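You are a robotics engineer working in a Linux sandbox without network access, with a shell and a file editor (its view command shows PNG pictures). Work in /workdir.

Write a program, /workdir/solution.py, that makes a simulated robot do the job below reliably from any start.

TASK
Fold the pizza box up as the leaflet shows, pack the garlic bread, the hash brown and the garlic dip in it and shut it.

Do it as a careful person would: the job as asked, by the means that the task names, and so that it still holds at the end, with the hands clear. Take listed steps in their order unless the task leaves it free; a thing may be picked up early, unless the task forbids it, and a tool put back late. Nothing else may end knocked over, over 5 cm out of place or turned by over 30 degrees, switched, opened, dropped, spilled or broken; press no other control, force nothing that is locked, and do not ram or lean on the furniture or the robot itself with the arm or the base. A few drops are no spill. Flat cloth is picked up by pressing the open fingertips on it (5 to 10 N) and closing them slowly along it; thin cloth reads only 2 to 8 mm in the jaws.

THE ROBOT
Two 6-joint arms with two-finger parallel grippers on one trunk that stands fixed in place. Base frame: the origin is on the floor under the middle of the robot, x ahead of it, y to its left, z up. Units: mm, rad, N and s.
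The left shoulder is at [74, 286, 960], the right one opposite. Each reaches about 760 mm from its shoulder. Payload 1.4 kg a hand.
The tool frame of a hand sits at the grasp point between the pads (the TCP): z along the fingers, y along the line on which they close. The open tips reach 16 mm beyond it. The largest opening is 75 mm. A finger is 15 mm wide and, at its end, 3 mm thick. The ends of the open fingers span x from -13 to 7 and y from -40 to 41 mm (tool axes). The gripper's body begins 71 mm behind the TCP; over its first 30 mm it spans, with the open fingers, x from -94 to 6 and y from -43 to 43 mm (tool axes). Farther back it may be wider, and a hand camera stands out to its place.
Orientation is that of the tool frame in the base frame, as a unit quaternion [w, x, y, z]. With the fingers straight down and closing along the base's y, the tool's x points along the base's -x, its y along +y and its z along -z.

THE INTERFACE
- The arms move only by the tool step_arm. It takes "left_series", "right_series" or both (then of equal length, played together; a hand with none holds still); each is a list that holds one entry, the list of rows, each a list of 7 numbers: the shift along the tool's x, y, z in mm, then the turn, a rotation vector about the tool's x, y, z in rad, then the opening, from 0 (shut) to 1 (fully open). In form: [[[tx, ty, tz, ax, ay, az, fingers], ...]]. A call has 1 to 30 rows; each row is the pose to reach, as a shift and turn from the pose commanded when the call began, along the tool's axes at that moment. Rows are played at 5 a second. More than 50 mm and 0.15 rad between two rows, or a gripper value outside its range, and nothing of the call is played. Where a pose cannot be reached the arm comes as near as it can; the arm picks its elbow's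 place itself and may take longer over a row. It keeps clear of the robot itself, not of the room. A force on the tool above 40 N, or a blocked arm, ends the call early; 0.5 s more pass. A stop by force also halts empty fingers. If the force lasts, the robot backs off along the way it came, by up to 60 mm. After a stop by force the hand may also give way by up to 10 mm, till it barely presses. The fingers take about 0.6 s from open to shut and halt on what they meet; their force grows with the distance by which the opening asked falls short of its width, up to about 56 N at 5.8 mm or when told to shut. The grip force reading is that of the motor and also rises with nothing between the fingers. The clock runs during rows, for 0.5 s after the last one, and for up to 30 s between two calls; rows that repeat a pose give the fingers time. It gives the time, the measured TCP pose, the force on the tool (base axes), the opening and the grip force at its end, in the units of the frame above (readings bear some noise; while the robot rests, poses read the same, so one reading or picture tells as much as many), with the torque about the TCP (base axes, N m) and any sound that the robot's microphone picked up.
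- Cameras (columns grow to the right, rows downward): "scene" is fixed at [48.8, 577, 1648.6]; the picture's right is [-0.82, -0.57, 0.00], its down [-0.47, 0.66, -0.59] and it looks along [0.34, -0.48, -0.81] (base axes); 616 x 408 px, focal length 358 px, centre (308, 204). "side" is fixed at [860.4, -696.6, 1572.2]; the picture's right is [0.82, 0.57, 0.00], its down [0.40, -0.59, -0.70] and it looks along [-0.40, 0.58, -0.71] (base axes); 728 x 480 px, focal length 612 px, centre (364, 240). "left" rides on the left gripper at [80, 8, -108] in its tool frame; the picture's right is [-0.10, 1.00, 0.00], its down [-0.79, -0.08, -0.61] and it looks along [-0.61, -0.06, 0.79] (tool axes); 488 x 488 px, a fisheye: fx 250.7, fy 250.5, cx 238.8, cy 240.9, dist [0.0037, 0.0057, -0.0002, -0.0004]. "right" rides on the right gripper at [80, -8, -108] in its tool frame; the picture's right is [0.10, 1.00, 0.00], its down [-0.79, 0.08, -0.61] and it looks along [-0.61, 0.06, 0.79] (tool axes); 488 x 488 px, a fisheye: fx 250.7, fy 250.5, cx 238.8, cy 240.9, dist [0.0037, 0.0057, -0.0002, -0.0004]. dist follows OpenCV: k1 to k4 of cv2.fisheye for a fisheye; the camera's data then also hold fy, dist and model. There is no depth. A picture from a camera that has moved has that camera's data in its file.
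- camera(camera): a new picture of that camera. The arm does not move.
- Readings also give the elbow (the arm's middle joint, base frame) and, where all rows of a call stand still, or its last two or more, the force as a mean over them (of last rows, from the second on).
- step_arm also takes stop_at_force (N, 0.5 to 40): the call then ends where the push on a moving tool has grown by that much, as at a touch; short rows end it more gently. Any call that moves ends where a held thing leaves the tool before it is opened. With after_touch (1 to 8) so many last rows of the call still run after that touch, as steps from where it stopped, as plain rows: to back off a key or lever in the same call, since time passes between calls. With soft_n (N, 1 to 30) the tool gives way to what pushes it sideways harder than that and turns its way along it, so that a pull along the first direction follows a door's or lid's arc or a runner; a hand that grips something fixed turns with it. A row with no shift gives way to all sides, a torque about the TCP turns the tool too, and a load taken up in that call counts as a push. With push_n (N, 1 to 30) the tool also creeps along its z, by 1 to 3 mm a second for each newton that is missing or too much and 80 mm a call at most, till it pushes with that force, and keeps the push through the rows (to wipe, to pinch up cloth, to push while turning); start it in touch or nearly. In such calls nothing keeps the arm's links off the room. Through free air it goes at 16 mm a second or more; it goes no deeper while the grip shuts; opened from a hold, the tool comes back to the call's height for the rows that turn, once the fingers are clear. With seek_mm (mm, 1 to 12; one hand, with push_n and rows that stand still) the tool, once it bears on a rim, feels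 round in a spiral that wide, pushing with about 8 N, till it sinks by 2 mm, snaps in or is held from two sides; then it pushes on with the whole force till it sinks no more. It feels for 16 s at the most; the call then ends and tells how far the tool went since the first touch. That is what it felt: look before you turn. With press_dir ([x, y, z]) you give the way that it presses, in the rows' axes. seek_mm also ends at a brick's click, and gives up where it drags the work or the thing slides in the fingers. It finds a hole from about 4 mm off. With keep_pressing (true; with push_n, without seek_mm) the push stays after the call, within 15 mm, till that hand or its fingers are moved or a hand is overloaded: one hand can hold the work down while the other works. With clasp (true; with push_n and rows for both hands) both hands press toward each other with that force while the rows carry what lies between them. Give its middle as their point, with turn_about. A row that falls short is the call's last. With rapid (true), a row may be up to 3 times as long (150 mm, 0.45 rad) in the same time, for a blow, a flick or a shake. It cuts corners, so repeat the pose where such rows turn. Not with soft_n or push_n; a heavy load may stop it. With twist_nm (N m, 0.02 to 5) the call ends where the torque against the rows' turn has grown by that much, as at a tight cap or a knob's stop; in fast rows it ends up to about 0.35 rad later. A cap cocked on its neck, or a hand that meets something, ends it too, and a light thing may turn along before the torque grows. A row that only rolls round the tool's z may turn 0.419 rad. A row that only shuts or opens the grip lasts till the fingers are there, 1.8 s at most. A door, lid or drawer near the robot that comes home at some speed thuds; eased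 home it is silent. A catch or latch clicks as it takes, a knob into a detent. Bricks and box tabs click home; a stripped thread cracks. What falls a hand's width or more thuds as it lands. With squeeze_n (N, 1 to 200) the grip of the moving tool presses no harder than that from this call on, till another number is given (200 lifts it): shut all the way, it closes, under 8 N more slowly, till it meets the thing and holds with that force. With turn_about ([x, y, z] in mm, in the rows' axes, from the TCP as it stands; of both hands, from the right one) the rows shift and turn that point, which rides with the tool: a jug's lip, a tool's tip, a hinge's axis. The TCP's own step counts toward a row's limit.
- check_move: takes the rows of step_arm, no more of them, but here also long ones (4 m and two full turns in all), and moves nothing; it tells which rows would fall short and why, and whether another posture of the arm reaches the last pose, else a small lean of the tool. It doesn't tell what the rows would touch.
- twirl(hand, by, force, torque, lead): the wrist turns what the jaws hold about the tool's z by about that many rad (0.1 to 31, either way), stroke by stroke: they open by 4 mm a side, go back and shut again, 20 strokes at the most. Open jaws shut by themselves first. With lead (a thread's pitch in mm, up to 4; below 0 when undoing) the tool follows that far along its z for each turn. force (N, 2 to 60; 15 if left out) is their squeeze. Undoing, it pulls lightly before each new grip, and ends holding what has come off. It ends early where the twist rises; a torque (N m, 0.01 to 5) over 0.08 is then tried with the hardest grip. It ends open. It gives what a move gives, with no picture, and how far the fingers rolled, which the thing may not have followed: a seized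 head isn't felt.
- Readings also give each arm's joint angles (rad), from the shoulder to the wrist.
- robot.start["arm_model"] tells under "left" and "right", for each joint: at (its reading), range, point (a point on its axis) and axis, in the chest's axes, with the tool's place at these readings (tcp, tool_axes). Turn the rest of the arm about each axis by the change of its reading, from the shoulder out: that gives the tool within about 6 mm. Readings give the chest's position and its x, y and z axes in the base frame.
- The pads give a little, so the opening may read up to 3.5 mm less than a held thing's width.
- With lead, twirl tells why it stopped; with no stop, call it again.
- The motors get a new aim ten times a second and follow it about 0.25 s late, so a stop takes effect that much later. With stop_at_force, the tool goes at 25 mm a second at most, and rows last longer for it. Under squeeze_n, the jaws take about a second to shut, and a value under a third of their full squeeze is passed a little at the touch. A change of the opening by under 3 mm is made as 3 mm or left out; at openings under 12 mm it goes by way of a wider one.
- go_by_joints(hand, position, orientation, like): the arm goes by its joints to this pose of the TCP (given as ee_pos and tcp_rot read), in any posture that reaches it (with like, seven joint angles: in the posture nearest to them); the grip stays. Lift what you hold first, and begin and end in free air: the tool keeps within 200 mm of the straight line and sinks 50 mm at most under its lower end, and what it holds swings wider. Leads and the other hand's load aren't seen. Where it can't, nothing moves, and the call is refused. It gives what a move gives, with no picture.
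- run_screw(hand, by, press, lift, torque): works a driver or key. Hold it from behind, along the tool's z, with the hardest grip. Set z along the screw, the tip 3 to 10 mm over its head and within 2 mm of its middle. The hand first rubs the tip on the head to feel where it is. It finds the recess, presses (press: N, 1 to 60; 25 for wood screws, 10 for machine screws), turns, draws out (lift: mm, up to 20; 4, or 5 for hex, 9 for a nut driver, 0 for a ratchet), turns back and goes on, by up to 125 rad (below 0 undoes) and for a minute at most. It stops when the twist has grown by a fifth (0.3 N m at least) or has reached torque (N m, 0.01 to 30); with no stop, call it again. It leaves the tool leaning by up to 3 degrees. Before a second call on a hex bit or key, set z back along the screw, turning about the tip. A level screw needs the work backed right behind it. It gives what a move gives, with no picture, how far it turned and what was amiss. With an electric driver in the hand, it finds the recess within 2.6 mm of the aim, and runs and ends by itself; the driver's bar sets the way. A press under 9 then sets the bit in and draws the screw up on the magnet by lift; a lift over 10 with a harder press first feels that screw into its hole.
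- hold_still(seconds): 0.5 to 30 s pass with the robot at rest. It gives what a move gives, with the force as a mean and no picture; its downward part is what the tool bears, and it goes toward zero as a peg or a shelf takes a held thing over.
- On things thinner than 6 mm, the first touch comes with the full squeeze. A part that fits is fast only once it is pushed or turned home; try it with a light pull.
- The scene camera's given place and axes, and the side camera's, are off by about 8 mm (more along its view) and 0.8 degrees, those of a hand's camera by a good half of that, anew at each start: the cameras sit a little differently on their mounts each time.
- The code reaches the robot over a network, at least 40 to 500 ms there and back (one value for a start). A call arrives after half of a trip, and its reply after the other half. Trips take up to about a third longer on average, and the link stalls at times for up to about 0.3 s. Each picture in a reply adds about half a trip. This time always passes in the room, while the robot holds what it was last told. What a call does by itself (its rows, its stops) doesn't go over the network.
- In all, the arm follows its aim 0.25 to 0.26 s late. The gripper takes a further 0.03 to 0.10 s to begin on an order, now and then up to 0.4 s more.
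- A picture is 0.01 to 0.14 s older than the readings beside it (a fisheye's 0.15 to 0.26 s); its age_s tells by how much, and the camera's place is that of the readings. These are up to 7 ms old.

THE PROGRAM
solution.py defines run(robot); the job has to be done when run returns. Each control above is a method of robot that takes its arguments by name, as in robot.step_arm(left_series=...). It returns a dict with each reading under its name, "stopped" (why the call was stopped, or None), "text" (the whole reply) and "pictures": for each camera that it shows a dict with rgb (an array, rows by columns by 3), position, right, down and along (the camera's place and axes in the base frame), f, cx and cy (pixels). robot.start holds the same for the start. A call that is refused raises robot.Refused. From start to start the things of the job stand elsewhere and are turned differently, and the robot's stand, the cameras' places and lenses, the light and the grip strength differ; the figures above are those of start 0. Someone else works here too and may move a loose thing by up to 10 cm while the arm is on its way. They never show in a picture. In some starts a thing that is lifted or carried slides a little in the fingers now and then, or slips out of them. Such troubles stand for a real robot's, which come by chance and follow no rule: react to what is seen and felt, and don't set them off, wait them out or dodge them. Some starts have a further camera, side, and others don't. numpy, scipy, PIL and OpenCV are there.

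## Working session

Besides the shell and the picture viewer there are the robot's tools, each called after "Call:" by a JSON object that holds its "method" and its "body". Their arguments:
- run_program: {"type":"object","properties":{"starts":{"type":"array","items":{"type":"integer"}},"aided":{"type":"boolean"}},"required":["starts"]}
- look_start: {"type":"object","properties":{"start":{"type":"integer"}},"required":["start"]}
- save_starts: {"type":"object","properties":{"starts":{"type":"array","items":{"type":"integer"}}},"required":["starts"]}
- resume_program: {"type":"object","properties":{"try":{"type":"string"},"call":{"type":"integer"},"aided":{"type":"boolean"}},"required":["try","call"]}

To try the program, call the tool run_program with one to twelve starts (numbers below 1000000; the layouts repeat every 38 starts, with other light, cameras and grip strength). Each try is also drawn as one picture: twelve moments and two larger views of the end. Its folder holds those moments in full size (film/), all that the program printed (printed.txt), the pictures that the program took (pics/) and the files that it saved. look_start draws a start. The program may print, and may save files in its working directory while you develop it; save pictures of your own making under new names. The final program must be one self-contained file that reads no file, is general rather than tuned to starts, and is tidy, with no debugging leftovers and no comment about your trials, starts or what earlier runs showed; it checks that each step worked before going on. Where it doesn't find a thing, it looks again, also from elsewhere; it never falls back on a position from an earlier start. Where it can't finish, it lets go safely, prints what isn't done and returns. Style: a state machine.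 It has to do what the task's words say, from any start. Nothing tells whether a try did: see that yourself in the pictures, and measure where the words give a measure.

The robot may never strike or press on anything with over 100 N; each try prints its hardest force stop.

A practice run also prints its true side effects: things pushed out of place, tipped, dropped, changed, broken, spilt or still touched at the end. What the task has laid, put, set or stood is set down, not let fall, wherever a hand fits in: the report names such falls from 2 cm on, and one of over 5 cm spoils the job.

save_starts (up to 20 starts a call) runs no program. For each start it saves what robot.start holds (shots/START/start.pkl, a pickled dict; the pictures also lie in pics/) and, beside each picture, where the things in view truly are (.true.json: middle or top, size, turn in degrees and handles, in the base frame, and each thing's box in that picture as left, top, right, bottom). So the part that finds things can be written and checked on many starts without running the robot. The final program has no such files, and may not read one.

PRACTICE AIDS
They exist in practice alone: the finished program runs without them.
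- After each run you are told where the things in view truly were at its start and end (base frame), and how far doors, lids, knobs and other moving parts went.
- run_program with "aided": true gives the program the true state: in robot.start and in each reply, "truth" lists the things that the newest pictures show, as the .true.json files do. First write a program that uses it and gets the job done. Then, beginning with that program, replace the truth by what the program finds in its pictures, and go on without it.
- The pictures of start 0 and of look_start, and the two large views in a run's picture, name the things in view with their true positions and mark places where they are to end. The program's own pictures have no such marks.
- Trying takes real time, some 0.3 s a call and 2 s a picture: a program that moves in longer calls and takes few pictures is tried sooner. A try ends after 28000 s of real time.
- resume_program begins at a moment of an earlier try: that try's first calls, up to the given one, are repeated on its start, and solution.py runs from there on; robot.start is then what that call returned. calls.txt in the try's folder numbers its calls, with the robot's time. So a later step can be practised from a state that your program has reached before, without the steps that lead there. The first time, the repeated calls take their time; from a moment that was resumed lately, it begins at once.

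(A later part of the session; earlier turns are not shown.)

```bash
cd /workdir; cat src/h_moves.py dev/rig.py dev/x_common.py dev/mk dev/fake.py dev/calls.py dev/lib.py
```

```text
# --------------------------------------------------------------------------
# Ways of bending a crease with one hand
# --------------------------------------------------------------------------

KEEPS, KEEPS_HELD, SETTING_TIME = 0.5, 0.59, 4.0        # the share of a bend that stays, and after so many s
JAW = 1 / (2 * finger_offset(1.0))                      # the opening read, for each mm between the pads
WIDEST = OPEN / JAW
FULL_PRESS = 27.0                                       # N; well under the force at which the arm stops


class Jaws:
    """A hand set across a crease: one fingertip, the anchor, stands on the flat card inside of it."""

    def __init__(self, box, name, along, flip):
        panel = PANELS[name]
        self.axis = box[:3, :3] @ panel.axis
        self.out = np.cross(Z, self.axis)
        self.axes = tool_axes(-Z, flip * self.axis)
        self.inner = -np.sign(self.axes[:, 1] @ self.out)
        self.corner = apply(box, panel.crease.mean(0)) + along * self.axis + CARD / 2 * Z

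    def stop(self, roll, inset, between, lift=0.0, press=0.0, shove=0.0, **more):
        """Rolled inward round the anchor by `roll` degrees, with `between` mm from pad to pad."""
        tip = TIP + self.inner * between / 2 * Y
        return Stop(at_tip(self.corner - inset * self.out + lift * Z, turn(self.axis, roll) @ self.axes, tip),
                    push=-press * Z - shove * self.out, tip=tip, **more)


class Stroke:
    """The anchor holds the card down, the other pad takes the panel's free edge, and the hand rolls.

    All hangs on friction, so the press is kept right step by step, and the squeeze is eased as the hand
    leans.  A steep panel slides up the pad and ends pinched by its faces.
    """

    def __init__(self, body, hand, jaws, length, angle):
        self.body, self.hand, self.jaws, self.angle = body, hand, jaws, angle
        span = length * cosd(angle) + CARD / 2 * sind(angle)
        self.inset = self.farthest = min(25.0, WIDEST - 6 - span)
        self.between = self.inset + span - 1
        self.flat = angle < 4.5
        self.order, self.press, self.shove = -3.5 if self.flat else -1.5 if angle < 12 else 0.0, 17.0, 0.0
        self.wanted = FULL_PRESS if angle < 18 else 22.0
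        self.roll = 0.0

    def stop(self, **more):
        return self.jaws.stop(self.order, self.inset, self.between, 0, self.press, self.shove, **more)

    def anchor_inset(self):
        anchor = apply(self.body.tool(self.hand), self.body.tips(self.hand)[int(self.jaws.inner > 0)])
        return (self.jaws.corner - anchor) @ self.jaws.out

    def go(self, stops, **options):
        """Moves, then feels how far the hand has rolled, where the anchor is, and how hard it presses."""
        body, hand = self.body, self.hand
        body.trace(hand, stops, **options)
        self.roll = math.degrees(math.asin(body.tool(hand)[:3, 2] @ self.jaws.out))
        self.between = body.width(hand) / JAW
        self.inset = np.clip(self.anchor_inset(), 0, self.farthest)
        self.press += 0.7 * np.clip(self.wanted - body.load(hand)[2], -12, 7)

    def gripping(self):
        return self.body.reply[self.hand + '_gripper_force'] > 2 and self.body.width(self.hand) > 1

    def take(self):
        """The pad is laid to the edge while the fingertips still slide; then the anchor is pressed down."""
        stop, order, inset, between = self.jaws.stop, self.order, self.inset, self.between
        wide = between + 7
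        self.go([stop(order, inset, wide, 9, opening=wide * JAW), stop(order, inset, wide, 5),
                 stop(order, inset, wide, 0, 2, rows=2), stop(order, inset, between, 0, 2, opening=between * JAW, rows=2),
                 self.stop(rows=3)], squeeze_n=self.squeeze())
        self.go([self.stop(rows=2), self.stop(opening=0, rows=2)])

    def squeeze(self):
        if self.flat and self.roll < 18:
            return 18
        if self.angle < 18:
            return np.interp(self.roll, [8, 16, 24], [14, 10, 7])
        return np.interp(self.roll, [8, 20], [10, 7])

    def roll_to(self, last):
        """Returns whether the edge is still held."""
        while self.gripping() and self.roll < last - 3 and self.order < last + 12:
            if self.roll > 0 and self.angle < 18:
                shoved = self.body.load(self.hand)[:3] @ self.jaws.out
                self.shove += np.clip(0.7 * (np.interp(self.roll, [15, 25], [7, 3]) - shoved), -3, 3)
            step = 5 if self.flat and self.roll < 18 else 8 if self.roll < 20 and self.angle < 18 else 15
            self.order += min(step, last - self.roll)
            self.go([self.stop()], squeeze_n=self.squeeze())
        return self.gripping()

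    def pinch(self, last):
        """Returns whether the panel has come to lie between the pads."""
        self.order, self.inset, self.between = 0.0, 2, CARD
        self.go([self.stop(rows=9)], squeeze_n=32)
        if not 1 < self.between < 8:
            return False
        self.order, self.wanted, self.press = last + 3, 12, self.press - 10
        self.go([self.stop()])
        self.order += np.clip(last - self.roll, -8, 8)
        return True

    def hold(self):
        self.go([self.stop(rows=2), self.stop(rows=round(5 * SETTING_TIME) - 5)])

    def release(self):
        stop, roll, inset = self.jaws.stop, self.roll, self.anchor_inset()
        wide = min(WIDEST, self.between + 45)
        self.body.trace(self.hand, [stop(roll, inset, wide, 2, 4, opening=wide * JAW, rows=2),
                                    stop(0.7 * roll, inset + 5, WIDEST, 9, opening=OPEN),
                                    stop(0, inset + 15, WIDEST, 12), stop(0, inset + 15, WIDEST, 72)])


def pinch_tool(box, folds, name, spot, inward, flip):
    """The tool pose with the fingertips on both faces of a panel, at its flat `spot`, pointing `inward`."""
    inward = unit([*inward, 0])
    flat = at_tip([*spot, CARD / 2], tool_axes(inward, flip * np.cross(Z, inward)))
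    return box @ panel_poses(folds)[name] @ flat


def backed(tool, distance):
    return tool @ pose([0, 0, -distance])


def raised(tool, height):
    return pose([0, 0, height]) @ tool


# ---------------- dev rig ----------------
import pickle,os,time
np.set_printoptions(suppress=True,precision=1,linewidth=200)
TN={'left side':'side-','right side':'side+','left front ear':'front ear-','right front ear':'front ear+','left back ear':'back ear-','right back ear':'back ear+','front wall':'front','wall top':'top','inner wall':'inner','back wall':'back','lid':'lid','lid flap':'flap','left lid wing':'wing-','right lid wing':'wing+'}
class Spy:
    """wraps the robot: logs calls, keeps the truth"""
    def __init__(s,robot):
        s.r=robot; s.start=robot.start; s.Refused=robot.Refused; s.log=[]; s.truth={}; s.note(robot.start); s.n=0; s.body=None; s.snaps={}; s.marks={}
    def snap(s):
        d={k:v for k,v in vars(s.body).items() if k not in('robot','belief','chains','reply')}
        return pickle.dumps(dict(body=d,belief={k:v for k,v in vars(s.body.belief).items() if k!='chains'},reply={k:v for k,v in s.body.reply.items() if k not in('pictures','truth')},truth=s.truth,model=s.model))
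    def mark(s,name): s.snaps[s.n]=s.snap(); s.marks[name]=s.n; print(f'== {name} @{s.n} t={s.body.reply["t"]:.0f}')
    def note(s,r):
        for t in r.get('truth') or []: s.truth[t['name']]=t
    def __getattr__(s,name):
        def call(**kw):
            r=getattr(s.r,name)(**kw); s.note(r); s.n+=1
            e=dict(n=s.n,name=name,kw=kw,reply={k:v for k,v in r.items() if k not in('pictures','truth')},true=dict(s.truth))
            if s.body is not None and name=='camera':
                b=s.body; e.update(state=b.belief.state.copy(),cov=b.belief.covariance.astype(np.float32),folds=dict(b.belief.folds),last={k:v for k,v in b.reply.items() if k not in('pictures','truth')})
            if s.body is not None: e['cmd']=dict(s.body.commands)
            for l in r['text'].split('\n'):
                if any(w in l for w in('click','thud','crack','heard')): print('SOUND',l[:100])
            s.log.append(e); return r
        return call
    def folds(s): return {v:s.truth['pizza box '+k]['now'] for k,v in TN.items() if 'pizza box '+k in s.truth}
    def show(s,*names):
        t=s.truth.get('pizza box',{}); return ' '.join(f'{k}={v:.0f}' for k,v in s.folds().items() if (k in names if names else abs(v)>=1))+" box %.0f %.0f %.0f %s"%(*t.get('centre',[0,0])[:2],t.get('yaw',0),t.get('tilt') or '')
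    def save(s): s.snaps[s.n]=s.snap(); pickle.dump(dict(log=s.log,snaps=s.snaps,marks=s.marks,model=s.model),open('log.pkl','wb'))
def dev_look(b,h,loose={},say=True):
    p=b.picture(h); b.cover_hand(h,p); F=b.belief.fit(h,p,p.angles,loose)
    if F.share>0.4: b.belief.accept(F)
    if say or F.share<=0.4: print(' look',h,F.count,'%.2f %.1f'%(F.share,F.surprise),F.change[:3],{k:round(F.folds[k]) for k in loose})
    return F
def dev_calibrate(b,spy,hands=HANDS):
    t=spy.truth['pizza box']; b.belief.reset('box',[*t['centre'][:2],t['yaw']],np.diag([9,9,1.])); B=b.belief.box()
    park={'left':pose([250,480,960],tool_axes(-Z,-X)),'right':pose([250,-480,960],tool_axes(-Z,-X))}
    b.park=park
    for h in hands:
        foot=b.chains[h].points[0]
        for k,(p,roll,tilt,lean) in enumerate((((30,0,130),0,15,0),((0,-60,110),70,10,15),((0,60,110),-70,10,-15),((90,0,90),0,30,0))):
            p=apply(B,p); out=unit((p-foot)*[1,1,0]); R=tool_axes(turn(np.cross(out,Z),tilt)@turn(out,lean)@-Z,turn(Z,roll)@-out)
            if b.chains[h].slack([at_tip(p,R)])[0]<0.02: print('skip',h,k); continue
            b.trace(h,[Stop(at_tip(p,R),swing=True),Stop(at_tip(p,R))])
            if k==0:
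                r=fit_mount(b.picture(h),b.mounts[h]); b.belief.reset(h,*r)
            dev_look(b,h,say=False)
    print('box',b.belief.part('box'),spy.show())
def run(robot):
    spy=Spy(robot)
    if 'RESUME' in globals():
        import base64,zlib
        d=pickle.loads(zlib.decompress(base64.b64decode(RESUME[1]))); spy.n=RESUME[0]; spy.truth={**d['truth'],**spy.truth}; spy.model=d['model']
        b=Body.__new__(Body); vars(b).update(d['body']); b.robot=spy; b.reply=d['reply']
        b.chains={h:Chain(spy.model[h],np.array([0,0,960.])) for h in HANDS}; b.belief=Belief(b.chains); vars(b.belief).update(d['belief'])
    else: b=Body(spy); spy.model=robot.start['arm_model']
    spy.body=b
    try: experiment(b,spy)
    except Failed as e: print('FAILED',e)
    finally: spy.save()
def cloud(b,without=()):
    T=b.robot.truth; P=[apply(pose(T[n]['centre'],turn(Z,T[n]['yaw'])),lattice(*[np.linspace(-a/2,a/2,6) for a in T[n]['size']])) for n in('garlic bread','hash brown','garlic dip') if n in T]
    return np.vstack([TRUNK,box_cloud(b.belief.box(),b.belief.folds,without)]+P)
def travel(b,h,goal,opening=OPEN):
    now=b.tool(h); C=cloud(b); ch=b.chains[h]
    for top in np.arange(max(now[2,3],goal[2,3]),1100,30):
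        a,c=raised(now,top-now[2,3]),raised(goal,top-goal[2,3]); way=ch.sweep(a,c)
        if min(clearance(way(s),opening,C) for s in np.linspace(0.05,.95,12))>10: break
    else: raise Failed('no way')
    b.trace(h,[Stop(a)]*int(top>now[2,3]+3)+[Stop(c,opening,swing=True),Stop(goal)])
def rate(b,h,tools,widths,C):
    s=b.chains[h].slack(np.array(tools)).min()
    return min(s*100,min(clearance(t,w,C) for t,w in zip(tools,np.broadcast_to(widths,len(tools)))))
def sync(b,spy,h='left'):
    b.belief.folds.update(spy.folds()); t=spy.truth['pizza box']; b.belief.reset('box',[*t['centre'][:2],t['yaw']],np.diag([9,9,1.])); F=dev_look(b,h,say=False)
    t=spy.truth['pizza box']; e=b.belief.part('box')-[*t['centre'][:2],t['yaw']]
    if abs(e).max()>3: print('(boxerr',e,')',end='')
    if abs(e).max()>5: b.belief.reset('box',[*t['centre'][:2],t['yaw']],np.diag([1,1,.2]))
#!/bin/bash
# dev/mk exp.py [run mark]
cat /workdir/src/*.py /workdir/dev/rig.py /workdir/dev/x_common.py /workdir/dev/x_new.py "$1" > /workdir/solution.py
if [ -n "$2" ]; then python3 - "$2" "$3" >> /workdir/solution.py <<'P'
import sys,pickle,base64,zlib,glob
D=pickle.load(open(glob.glob(f'/workdir/runs/{sys.argv[1]}*/log.pkl')[0],'rb')); n=int(sys.argv[2])
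print('RESUME=',(n,base64.b64encode(zlib.compress(D['snaps'][n]))))
P
fi
"""dry run of an experiment: a robot that just follows its rows"""
import pickle,sys,json,glob,numpy as np
g={}; exec(compile(open('/workdir/solution.py').read(),'solution.py','exec'),g); globals().update(g)
class Fake:
    class Refused(Exception): pass
    def __init__(s,n):
        s.start=pickle.load(open(f'/workdir/shots/{n}/start.pkl','rb')); L=pickle.load(open('/workdir/dev/layouts.pkl','rb'))[n]
        for k in TN: L.setdefault('pizza box '+k,dict(name='pizza box '+k,now=0.))
        s.start['truth']=list(L.values()); s.r=dict(s.start); s.ch={h:Chain(s.start['arm_model'][h],np.array(s.start['chest position'])) for h in HANDS}
    def step_arm(s,**kw):
        for h in HANDS:
            if h+'_series' in kw:
                rows=np.array(kw[h+'_series'][0]); json.dumps(kw); T0=read_pose(s.r,h); Ts=[T0]+[T0@pose(r[:3],rotation(r[3:6])) for r in rows]
                assert len(rows)<=30 and all(gap(a,b)[0]<=50 and gap(a,b)[1]<=.15 for a,b in zip(Ts,Ts[1:])),'row too long'
                if s.ch[h].slack(np.array(Ts)).min()<-0.05: print('LIMIT',s.ch[h].slack(np.array(Ts)).min())
                T=Ts[-1]; q=Rotation.from_matrix(T[:3,:3]).as_quat(); a=s.ch[h].solve([T])[0]
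                s.r.update({h+'_ee_pos':T[:3,3],h+'_tcp_rot':[q[3],*q[:3]],h+'_gripper_width':rows[-1,6]*75,h+'_joint angles':np.insert(a,2,0),'t':s.r['t']+.2*len(rows)+.8})
        return dict(s.r)
    def hold_still(s,seconds): s.r['t']+=seconds; return dict(s.r)
    def camera(s,camera): s.r['t']+=.6; return dict(s.r)
class F: share=1
g['Body'].touched=lambda *a:0
g['dev_look']=lambda *a,**k:F; g['fit_mount']=lambda *a:(np.zeros(6),np.eye(6))
import os; os.chdir('/tmp'); g['run'](Fake(int(sys.argv[1])))
import sys
exec(open('/workdir/dev/lib.py').read())
D=pickle.load(open(glob.glob(f'/workdir/runs/{sys.argv[1]}*/log.pkl')[0],'rb')); a,z=int(sys.argv[2]),int(sys.argv[3]); h=sys.argv[4] if len(sys.argv)>4 else 'left'; names=sys.argv[5:]
snap=pickle.loads(D['snaps'][min([k for k in D['snaps'] if k>=z] or [max(D['snaps'])])])
ch={k:Chain(D['model'][k],np.array([0,0,960.])) for k in HANDS}; bel=Belief(ch); vars(bel).update(snap['belief']); NT={v:'pizza box '+k for k,v in TN.items()}
f=lambda v:','.join('%.0f'%x for x in v)
for e in D['log']:
    if a<=e['n']<=z and e['name']!='camera' and (h+'_series' in e['kw'] or e['name']!='step_arm'):
        r=e['reply']; ang=np.array(r[h+'_joint angles'])[JOINTS]; ld=np.r_[r[h+'_force'],r[h+'_moment']]
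        T=bel.truly(h,ang,ld)@read_pose(r,h); t=e.get('true',{}).get('pizza box'); B=pose([*t['centre'][:2],740],turn(Z,t['yaw'])) if t else bel.box(); T=inverse(B)@T; w=r[h+'_gripper_width']
        print(e['n'],f(apply(T,TIP+Y*finger_offset(w))),'/',f(apply(T,TIP-Y*finger_offset(w))),'z',f(np.degrees(np.arcsin(T[:2,2]))),'w%.0f g%.0f'%(w,r[h+'_gripper_force']),'F',f(ld[:3]@B[:3,:3]),'box',t and f([*t['centre'][:2],t['yaw']]),f([e['true'][NT[n]]['now'] for n in names]),'STOP'*bool(r['stopped']))
import glob,json,pickle,sys,time
for f in sorted(glob.glob('/workdir/src/*.py')): exec(compile(open(f).read(),f,'exec'))
np.set_printoptions(suppress=True,precision=1,linewidth=200)
def load(f):
    d=json.load(open(f[:-3]+'json')); d['rgb']=cv2.imread(f)[...,::-1]; return Picture(d)
def overlay(pic,eye,folds,s=2,gain=1.0,extra=None):
    I=cv2.resize((255*(pic.rgb[...,::-1]/255)**(1/gain)).astype(np.uint8),None,fx=s,fy=s,interpolation=cv2.INTER_CUBIC)
    L=Lines(pic,eye,folds)
    for p,k in zip(L.pixels,L.kinds): cv2.circle(I,tuple(int(v) for v in ((p+.5)*s-.5)*8),8,[(0,0,255),(0,255,0),(255,0,0)][k],-1,cv2.LINE_AA,3)
    for c in cv2.findContours(cv2.resize(pic.usable,None,fx=s,fy=s),cv2.RETR_LIST,cv2.CHAIN_APPROX_NONE)[0]: cv2.polylines(I,[c],True,(0,255,255),1)
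    return I
def grid(ims,cols):
    w=max(i.shape[1] for i in ims);h=max(i.shape[0] for i in ims); M=np.zeros((h*((len(ims)+cols-1)//cols),w*cols,3),np.uint8)
    for k,i in enumerate(ims): M[(k//cols)*h:(k//cols)*h+i.shape[0],(k%cols)*w:(k%cols)*w+i.shape[1]]=i
    return M
def topview(pic,eye,u0,v0,w,h,s,z=3):
    u,v=np.meshgrid(np.arange(int(w*s))/s+u0,np.arange(int(h*s))/s+v0)
    q=pic.project(apply(inverse(eye),np.stack([u,v,0*u+z],-1))).astype(np.float32)
    return cv2.remap(pic.rgb[...,::-1].copy(),q[...,0],q[...,1],cv2.INTER_CUBIC),pic.sees(q)
exec(open('/workdir/dev/rig.py').read())
def true_box(truth):
    """box pose averaged over the flat panels' centres"""
    t={x['name']:x for x in truth}; b=t['pizza box']
    return pose([*b['centre'][:2],740],turn(Z,b['yaw']))
```

```bash
cd /workdir; cat dev/x_new.py; for i in 21 22 23; do echo "--- e$i"; cat dev/e$i.py; done; ls runs | tail -8
```

```text
def ear_lift(B,name,flip,top=42):
    """stops of the stroke that lifts a flat ear"""
    J=Jaws(B,name,0,flip); J.corner=J.corner-4*SIGNS[name[-1]]*B[:3,0]
    L=(162.7 if 'front' in name else 158.3)-EAR_V
    return J,L
def do_ear_lift(b,spy,h,name,flip,top=42,squeeze=8,press=15):
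    J,L=ear_lift(b.belief.box(),name,flip); travel(b,h,J.stop(0,10,75,60).tool); sync(b,spy,h); J,L=ear_lift(b.belief.box(),name,flip)
    inset=WIDEST-6-L; w=inset+L-1; st=J.stop
    b.trace(h,[st(-3.5,inset,w+7,9,opening=OPEN),st(-3.5,inset,w+7,5),st(-3.5,inset,w+7,0,2,rows=2),st(-3.5,inset,w,0,2,opening=w*JAW,rows=2),st(-3.5,inset,w,0,press,rows=2),st(-3.5,inset,w,0,press,opening=0,rows=3)],squeeze_n=squeeze)
    print(' took w%.1f g%.0f'%(b.width(h),b.reply[h+'_gripper_force']),b.load(h)[:3],end='')
    def between(r):
        a=math.asin(min(1,(inset*sind(r)+2)/L)); return inset*cosd(r)+L*math.cos(a)
    b.trace(h,[st(r,inset,between(r),0,press) for r in [0,4,8,*np.linspace(14,top,5)]]+[st(top,inset,between(top),0,press)],squeeze_n=squeeze)
    print(' bent',spy.show(name),'w%.1f g%.0f'%(b.width(h),b.reply[h+'_gripper_force']),b.load(h)[:3],end='')
    b.trace(h,[st(top,inset,WIDEST,3,0,opening=OPEN,rows=2),st(top*.7,inset+5,WIDEST,12),st(0,inset+10,WIDEST,50)])
    sync(b,spy,h); print(' ->',spy.show(name))
def edge_tool(B,name,ear,side,flip):
    sg=SIGNS[name[-1]]; way=-1 if 'front' in name else 1
    flat=at_tip([sg*126.5,way*(EAR_V+33*cosd(ear)),5.5],tool_axes(-Z,flip*Y))
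    return B@panel_poses({'side'+name[-1]:side})['side'+name[-1]]@flat
def do_edge_turn(b,spy,h,name,flip,top):
    side='side'+name[-1]; a=spy.folds()[name]; s=spy.folds()[side]
    T=lambda r:edge_tool(b.belief.box(),name,a,r,flip)
    travel(b,h,backed(T(s),60),66); sync(b,spy,h)
    b.trace(h,[Stop(backed(T(s),15)),Stop(T(s),rows=2),Stop(T(s),0)],squeeze_n=50)
    print(' edge w%.1f'%b.width(h),spy.show(name,side),end='')
    st=[Stop(T(r),push=-5*Z) for r in np.linspace(s,top,1+math.ceil((top-s)/6))[1:]]
    b.trace(h,st+st[-1:]*17); print(' bent',spy.show(name,side),'w%.1f'%b.width(h),b.load(h),end='')
    b.trace(h,[Stop(T(r)) for r in np.linspace(top,top/2,6)[1:]]+[Stop(T(top/2),66),Stop(backed(T(top/2),20)),Stop(raised(backed(T(top/2),40),30))])
    sync(b,spy,h); print(' ->',spy.show(name,side))
def side_tool(B,side,angle,v,flip,s=14):
    sg=SIGNS[side[-1]]; return pinch_tool(B,{side:angle},side,(sg*(SIDE_U+s),v),(-sg,0),flip)
class Hold:
    """a panel pinched by its faces, its crease lying at `level`"""
    def __init__(s,b,h,axis,level=TABLE+CARD/2):
        s.b,s.h=b,h; T=s.T=b.tool(h); s.axis=unit(np.cross(Z,T[:3,1])); s.axis*=np.sign(s.axis@axis)
        up=unit(np.cross(s.axis,T[:3,1])); up*=np.sign(up[2]); tip=apply(T,TIP); s.depth=(tip[2]-level)/up[2]
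        s.pivot=tip-up*s.depth; s.angle=math.degrees(math.atan2(up[2],up@np.cross(Z,s.axis)))
    def tool(s,a): return about(s.pivot,turn(s.axis,a-s.angle))@s.T
    def arc(s,a0,a1,press=0): return [Stop(s.tool(a),push=-press*Z) for a in np.linspace(a0,a1,1+math.ceil(abs(a1-a0)/7.5))[1:]]
def entry_tool(B,side,now,first,v,flip,width=56,length=WALL):
    """the open hand, leaning to `first`, round a panel that stands at `now`: the outer fingertip just over the table"""
    T=side_tool(B,side,first,v,flip,0); out=B[:3,:3]@np.cross(Z,PANELS[side].axis); n=T[:3,1]*np.sign(T[:3,1]@out)
    far=length*sind(first-now)+CARD/2+6; s=max(10,((far+2)*cosd(first)+2)/sind(first))
    return pose(n*(far-finger_offset(width))-s*T[:3,2])@T
def do_side_turn(b,spy,h,side,v,flip,first,top):
    now=spy.folds()[side]; T=lambda:entry_tool(b.belief.box(),side,now,first,v,flip); ears=['front ear'+side[-1],'back ear'+side[-1]]
    travel(b,h,backed(T(),55),56); sync(b,spy,h); B=b.belief.box()
    b.trace(h,[Stop(backed(T(),15)),Stop(T(),rows=2),Stop(T(),30,rows=2),Stop(T(),0)],squeeze_n=14); print(' w%.0f'%b.width(h),spy.show(side),end='')
    G=side_tool(B,side,first,v,flip,35); b.trace(h,[Stop(G,rows=3),Stop(G,rows=3)],squeeze_n=200)
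    H=Hold(b,h,B[:3,:3]@PANELS[side].axis)
    print(' pinch w%.1f a%.0f s%.0f'%(b.width(h),H.angle,H.depth),b.load(h)[:3],spy.show(side,*ears),end='')
    st=H.arc(H.angle,top,2); b.trace(h,st+st[-1:]*17); print(' bent',spy.show(side,*ears),'w%.1f'%b.width(h),b.load(h),end='')
    rest=KEEPS_HELD*top
    b.trace(h,H.arc(top,rest)+[Stop(H.tool(rest),40),Stop(backed(H.tool(rest),60))])
    sync(b,spy,h); print(' ->',spy.show(side,*ears))
def do_drag(b,spy,h,goal):
    for k in range(3):
        B=b.belief.box(); way=np.r_[goal-B[:2,3],0]
        if np.linalg.norm(way)<12: break
        at=apply(B,[0,0,CARD])-np.clip(way/2,-60,60)*0; out=unit((at+way/2-b.chains[h].points[0])*[1,1,0]); R=tool_axes(-Z,-out); T=at_tip(at,R)
        travel(b,h,raised(T,40),OPEN); F=-10*Z+3*unit(way)
        b.trace(h,[Stop(raised(T,8)),Stop(T,push=-10*Z,rows=2),Stop(pose(way)@T,push=F,pace=20),Stop(pose(way)@T,push=-8*Z,rows=2),Stop(raised(pose(way)@T,80))])
        sync(b,spy,h); print(' drag',spy.show('x'))
def best(b,h,options,poses,without):
    C=cloud(b,without); sc=[(rate(b,h,*zip(*poses(*o)),C),o) for o in options]; return max(sc)
def fold_side(b,spy,h,end):
    side='side'+end; name='front ear'+end; B=b.belief.box()
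    def p1(f): J,L=ear_lift(B,name,f); return [(J.stop(r,10,70).tool,70) for r in(0,20,44)]
    s,(f,)=best(b,h,[(1,),(-1,)],p1,[name]); print(name,f,'%.0f'%s,end='')
    if spy.folds()[name]<12: do_ear_lift(b,spy,h,name,f); spy.mark('lift'+end)
    if spy.folds()[name]<12: raise Failed('ear')
    B=b.belief.box()
    for top in range(66,40,-3):
        s,(f,)=best(b,h,[(1,),(-1,)],lambda f:[(edge_tool(B,name,25,r,f),44) for r in(0,top/2,top+2)],[name,side,'back ear'+end])
        if s>3: break
    print('edge',f,top,'%.0f'%s,end='')
    if spy.folds()[side]<20: do_edge_turn(b,spy,h,name,f,top); spy.mark('edge'+end)
    B=b.belief.box(); a=spy.folds()[side]
    if a<20: raise Failed('edge')
    for first,top in sorted([(a+m,t) for m in(32,36,40,44,48) for t in(146,142,138,134,128)],key=lambda o:o[0]-o[1]):
        s,(f,)=best(b,h,[(1,),(-1,)],lambda f:[(backed(entry_tool(B,side,a,first,-106,f),55),56),(entry_tool(B,side,a,first,-106,f),56)]+[(side_tool(B,side,r,-106,f,28),3) for r in(100,top+2)],[name,side,'back ear'+end])
        if s>3: break
    print('turn',f,'%.0f'%first,top,'%.0f'%s,end=''); do_side_turn(b,spy,h,side,-106,f,first,top); spy.mark(side)
PARK={'left':pose([250,480,960],tool_axes(-Z,-X)),'right':pose([250,-400,960],tool_axes(-Z,-X))}
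def park(b,h): travel(b,h,PARK[h])
def wall_tool(B,folds,side,v,flip,s=22):
    return side_tool(B,side,np.clip(folds[side],78,90),v,flip,s)
def grab_wall(b,spy,h,side,v,goals=()):
    B=b.belief.box(); F=spy.folds()
    s,(f,)=best(b,h,[(1,),(-1,)],lambda f:[(wall_tool(G,F,side,v,f),30) for G in (B,*goals)],[side]); print('grab',side,f,'%.0f'%s,end='')
    travel(b,h,backed(wall_tool(B,F,side,v,f),60),36); sync(b,spy,h); T=wall_tool(b.belief.box(),F,side,v,f)
    b.trace(h,[Stop(T,pace=25),Stop(T),Stop(T,0)],squeeze_n=30); print(' w%.1f'%b.width(h),end='')
    return inverse(b.belief.box())@T
def do_carry(b,spy,h,side,v,goal):
    G=pose([*goal[:2],TABLE],turn(Z,goal[2])); K=grab_wall(b,spy,h,side,v,[G]); B=b.belief.box()
    b.trace(h,[Stop(raised(B@K,4)),Stop(raised(G@K,4),pace=25),Stop(G@K,rows=2),Stop(G@K,36),Stop(backed(G@K,60))]); sync(b,spy,h); print(' carried',spy.show(side))
def calibrate_right(b,spy):
    h='right'; B=b.belief.box(); foot=b.chains[h].points[0]; b.belief.folds.update(spy.folds())
    for k,(p,roll,tilt,lean) in enumerate((((0,-190,150),0,25,0),((-40,-170,130),60,20,15),((-40,-170,130),-60,20,-15),((-30,-120,110),0,45,0))):
        p=apply(B,p); out=unit((p-foot)*[1,1,0]); R=tool_axes(turn(np.cross(out,Z),tilt)@turn(out,lean)@-Z,turn(Z,roll)@-out)
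        if b.chains[h].slack([at_tip(p,R)])[0]<0.02: print('skip',h,k); continue
        b.trace(h,[Stop(at_tip(p,R),swing=True),Stop(at_tip(p,R))])
        if k==0: b.belief.reset(h,*fit_mount(b.picture(h),b.mounts[h]))
        dev_look(b,h)
def front_tool(B,angle,u,flip,s): return pinch_tool(B,{'front':angle},'front',(u,FRONT_V-s),(0,1),flip)
def do_front_up(b,spy,top=78):
    K=grab_wall(b,spy,'left','side-',30); B=b.belief.box(); u=-55; e=33; h='right'
    s,(f,)=best(b,h,[(1,),(-1,)],lambda f:[(front_tool(B,a,u,f,28),10) for a in(e+3,60,top)],['front','top','inner','front ear-']); print(' front',f,'%.0f'%s)
    R=front_tool(B,e,u,f,0)[:3,:3]; low=TIP-np.sign(R[2,1])*Y*finger_offset(70)
    T=at_tip(apply(B,[u,-142,5]),R,low); out=-B[:3,1]
    travel(b,h,pose(out*75+Z*80)@T,70)
    b.trace('left',[Stop(raised(B@K,58),pace=20),Stop(raised(B@K,58))]); dev_look(b,h) if 0 else b.picture(h); print(' lifted',spy.show('front','side-'))
    b.trace(h,[Stop(pose(out*78+Z*60)@T),Stop(pose(out*75+Z*20)@T),Stop(pose(out*45+Z*10)@T),Stop(T,pace=20),Stop(T)]); b.picture(h); print(' under',spy.show('front','top','inner'),b.load(h)[:3])
    b.trace('left',[Stop(B@K,pace=15),Stop(B@K),Stop(B@K,36),Stop(backed(B@K,60))]); print(' lowered',spy.show('front','top','inner'),b.load(h)[:3]); park(b,'left')
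    G=front_tool(B,e+2,u,f,30)
    b.trace(h,[Stop(blend(T,G,k/6),70-k*10) for k in range(1,7)]+[Stop(G,0),Stop(G)],squeeze_n=200)
    H=Hold(b,h,B[:3,:3]@PANELS['front'].axis); print(' pinch w%.1f a%.0f s%.0f'%(b.width(h),H.angle,H.depth),b.load(h)[:3],spy.show('front','top','inner'))
    st=H.arc(H.angle,top,2); b.trace(h,st+st[-1:]*15); print(' bent',spy.show(),b.load(h))
    rest=KEEPS_HELD*top; b.trace(h,H.arc(top,rest)+[Stop(H.tool(rest),40),Stop(backed(H.tool(rest),90))]); sync(b,spy,h); print(' ->',spy.show())
def inner_tool(B,front,bend,flip,u=0): return pinch_tool(B,{'front':front,'inner':bend},'inner',(u,INNER_V-5),(0,1),flip)
def do_hook(b,spy,h='left',low=22,top=130):
    B=b.belief.box(); F=spy.folds(); f0=F['front']; a0=F['top']+F['inner']
    s,(f,)=best(b,h,[(1,),(-1,)],lambda f:[(backed(inner_tool(B,f0,a0,f),55),40),(inner_tool(B,low,60,f),3),(inner_tool(B,low,top,f),3)],['front','top','inner','front ear+','front ear-']); print('hook',f,'%.0f'%s,end='')
    travel(b,h,backed(inner_tool(B,f0,a0,f),60),40); sync(b,spy,h); B=b.belief.box(); T=inner_tool(B,f0,a0,f)
    b.trace(h,[Stop(T,pace=25),Stop(T),Stop(T,0)],squeeze_n=200); print(' w%.1f'%b.width(h),spy.show('front','top','inner'))
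    st=[Stop(inner_tool(B,np.interp(a,[0,50],[f0,low]),a,f),push=-6*Z) for a in np.linspace(a0,top,18)[1:]]
    b.trace(h,st+st[-1:]*15); print(' bent',spy.show(),b.load(h))
    rest=KEEPS_HELD*top; st=[Stop(inner_tool(B,np.interp(a,[rest,top],[low+12,low]),a,f)) for a in np.linspace(top,rest,8)[1:]]; T=st[-1].tool
    b.trace(h,st+[Stop(T,40),Stop(backed(T,70))]); sync(b,spy,h); print(' ->',spy.show())
def do_pin(b,spy,h,spot,press=22,lean=25):
    B=b.belief.box(); opts=[(tool_axes(turn(B[:3,0],-lean)@-Z,turn(Z,a)@B[:3,1]),) for a in(0,180,90,-90)]
    s,(R,)=best(b,h,opts[:2],lambda R:[(at_tip(apply(B,[*spot,CARD+3]),R),OPEN)],['back','lid']); print('pin %.0f'%s,end='')
    T=at_tip(apply(B,[*spot,CARD]),R); travel(b,h,raised(T,60),OPEN)
    b.trace(h,[Stop(raised(T,10)),Stop(T,rows=2),Stop(T,push=-press*Z,rows=3)]); print(b.load(h)[:3]); return T
def straddle(B,flip,u,lean,v,z,w,push=0,down=0,**k):
    R=tool_axes(B[:3,:3]@[0,sind(lean),-cosd(lean)],flip*B[:3,0]); tip=TIP-np.sign(R[:,1]@B[:3,1])*Y*finger_offset(w)
    return Stop(at_tip(apply(B,[u,v,z]),R,tip),w,push=push*B[:3,1]-down*Z,tip=tip,**k)
def do_roll(b,spy,u=-15):
    h='right'; P=do_pin(b,spy,'left',(0,125)); B=b.belief.box(); f0=spy.folds()['front']; say=lambda n:print(' '+n,spy.show(),'w%.1f'%b.width(h),b.load(h)[:3])
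    s,(f,)=best(b,h,[(1,),(-1,)],lambda f:[(straddle(B,f,u,*a).tool,a[-1]) for a in((40,-150,10,70),(40,-108,36,60),(-3,-108,16,30))],['front','top','inner','front ear+','front ear-']); print('roll',f,'%.0f'%s)
    def at(a,push,w=70,lean=40,gap=0):
        v,z=FRONT_V-36*cosd(a)-1.5*sind(a),1.5+36*sind(a)-1.5*cosd(a); d=max(0,13*sind(90-lean-a))+gap
        return straddle(B,f,u,lean,v-d*cosd(lean),max(4,z-d*sind(lean)),w,push)
    T=at(f0,0,gap=6).tool; travel(b,h,backed(T,70),70); sync(b,spy,h); B=b.belief.box(); T=at(f0,0,gap=6).tool
    b.trace(h,[Stop(T,pace=25)]+[at(a,np.interp(a,[f0,90],[1,7]),np.interp(a,[f0,90],[70,56])) for a in np.linspace(f0,90,8)]+[at(90,7,56)]); b.picture(h); say('up')
    b.trace(h,[straddle(B,f,u,l,-108,z,w,7,d) for l,z,w,d in((33,37,52,0),(26,37,48,2),(19,37,45,4),(12,36,44,5),(5,34,43,5),(0,30,42,5),(0,25,40,5),(0,20,36,5),(0,20,36,5))],squeeze_n=200); b.picture(h); say('over')
    b.trace(h,[straddle(B,f,u,l,-108,z,w,p,d) for l,z,w,p,d in((0,17,31,6,5),(-1,15,26,5,5),(-2,14,20,4,4),(-2,14,14,3,4),(-2,14,0,3,4),(-2,14,0,3,4),(-2,14,0,3,8),(-2,14,0,3,8))]); b.picture(h); say('shut')
    T=b.tool(h); b.trace(h,[Stop(T,40),Stop(raised(T,80))]); b.trace('left',[Stop(raised(P,80))]); sync(b,spy,h); say('->')
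def ear(b,spy,name,peak=132,h='left',press=8):
    sg=SIGNS[name[-1]]; way=-1 if 'front' in name else 1; side='side'+name[-1]; now=spy.folds()[name]; s0=spy.folds()[side]
    def tool(a,f,B,s=86): return pinch_tool(B,{side:s,name:a},name,(sg*128,way*(EAR_V+45)),(-sg,0),f)
    C=cloud(b,[name,side]); B=b.belief.box()
    def score(c): return rate(b,h,[backed(tool(now,c[0],B,s0),60),tool(now,c[0],B,s0)]+[tool(a,c[0],B) for a in np.linspace(now,c[1],6)],[40,40]+[5]*6,C)
    for top in (peak,peak-15,120,100):
        c=max([(f,top) for f in(1,-1)],key=score)
        if score(c)>3: break
    print(name,c,'%.0f'%score(c),end=''); f=c[0]
    travel(b,h,backed(tool(now,f,B,s0),60),40); sync(b,spy); B=b.belief.box(); mid=apply(B,[sg*SIDE_U,-way*10,0])
    def pressed(a,**k): T=tool(a,f,B); return Stop(T,push=-press*Z,tip=apply(inverse(T),mid),**k)
    b.trace(h,[Stop(tool(now,f,B,s0),pace=25),Stop(tool(now,f,B,s0)),Stop(tool(now,f,B,s0),0),pressed(now,rows=2)],squeeze_n=200); print(' w %.1f'%b.width(h),b.load(h),end='')
    st=[pressed(a) for a in np.linspace(now,top,1+math.ceil((top-now)/7.8))[1:]]
    b.trace(h,st+st[-1:]*15); print(' bent',spy.show(name,side),b.load(h),end='')
    rest=KEEPS_HELD*top
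    b.trace(h,[pressed(a) for a in np.linspace(top,rest,1+math.ceil((top-rest)/7.8))[1:]]+[Stop(tool(rest,f,B,s0)),Stop(tool(rest,f,B,s0),35),Stop(backed(tool(rest,f,B,s0),60))])
    sync(b,spy); print(' ->',spy.show(name,side))
--- e21
def experiment(b,spy):
    dev_calibrate(b,spy,['left']); spy.mark('cal')
    do_drag(b,spy,'left',np.array([355,300.])); spy.mark('drag')
    fold_side(b,spy,'left','+')
    do_drag(b,spy,'left',np.array([405,330.])); spy.mark('drag')
    fold_side(b,spy,'left','-')
--- e22
def experiment(b,spy):
    fold_side(b,spy,'left','-')
    ear(b,spy,'front ear+',press=3); spy.mark('e1')
    ear(b,spy,'front ear-',press=3); spy.mark('e2')
    ear(b,spy,'back ear+',press=3); spy.mark('e3')
    ear(b,spy,'back ear-',press=3); spy.mark('e4')
--- e23
def experiment(b,spy):
    ear(b,spy,'back ear+')
    ear(b,spy,'back ear-'); spy.mark('e4')
    park(b,'left'); calibrate_right(b,spy); park(b,'right'); spy.mark('calr')
    do_carry(b,spy,"left","side-",0,(380,290,0))
    do_front_up(b,spy); park(b,'right'); spy.mark('front')
    do_hook(b,spy); spy.mark('hook')
030_start17
030_start35
031_start35
032_start35
033_start35
034_start35
035_start35
036_start35
```

```bash
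cd /workdir; ls runs/036_start35 runs/036_start35/* | head -60; cat runs/036_start35/printed.txt | tail -20; ls view | head -50
```

```text
runs/036_start35/calls.txt
runs/036_start35/film.png
runs/036_start35/log.pkl
runs/036_start35/printed.txt
runs/036_start35/solution.py

runs/036_start35:
calls.txt
film
film.png
log.pkl
pics
printed.txt
solution.py

runs/036_start35/film:
00_171s.png
01_183s.png
02_199s.png
03_199s.png
04_212s.png
05_223s.png
06_237s.png
07_250s.png
08_264s.png
09_264s.png
10_278s.png
11_278s.png

runs/036_start35/pics:
104_left.json
104_left.png
106_left.json
106_left.png
112_left.json
112_left.png
114_left.json
114_left.png
121_left.json
121_left.png
124_right.json
124_right.png
125_right.json
125_right.png
127_right.json
127_right.png
130_right.json
130_right.png
132_right.json
132_right.png
136_left.json
136_left.png
139_left.json
139_left.png
142_left.json
142_left.png
146_right.json
146_right.png
148_right.json
148_right.png
back ear+ (-1, 132) 18 w 2.2 [ 2.6 -3.   9.2 -0.7  0.1  0. ] bent side+=87 back ear+=131 box 387 250 0  [-0.9 -0.4  7.4 -0.6 -0.2  0. ] -> side+=81 back ear+=75 box 386 249 0 
back ear- (-1, 132) 22 w 2.2 [-0.6 -2.3  3.1 -0.6 -0.1 -0.1] bent side-=89 back ear-=132 box 388 253 0 1 [ 0.7  0.7  3.2 -0.6  0.1 -0. ] -> side-=75 back ear-=75 box 388 253 0 
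== e4 @88 t=223
 look right 236 0.65 1.8 [-4.6  7.4  4.9] {}
 look right 225 0.59 1.5 [ 1.  -1.7  0.8] {}
 look right 168 0.57 1.8 [ 0.1 -0.8 -0.8] {}
 look right 200 0.51 1.6 [-0.9  1.1 -0.7] {}
== calr @99 t=246
grab side- 1 8 w2.2 carried side-=75 box 381 288 0 
grab side- -1 10 look left 123 0.32 0.8 [-1.7  1.  -0. ] {}
 w2.2 front 1 24
 lifted side-=64 front=1 box 377 286 0 14
 under front=3 top=2 inner=1 box 378 290 1 14 [-0.6 -9.   7. ]
FAILED the left arm stopped: stopped in row 5 (left hand): the force on the tool passed its limit at 46 N (the readings are from after the stop); the commanded pose is now the measured one
a.png
b.png
m_scene0.png
m_scene1.png
m_scene2.png
m_side0.png
m_side1.png
m_side2.png
mosaic.png
```

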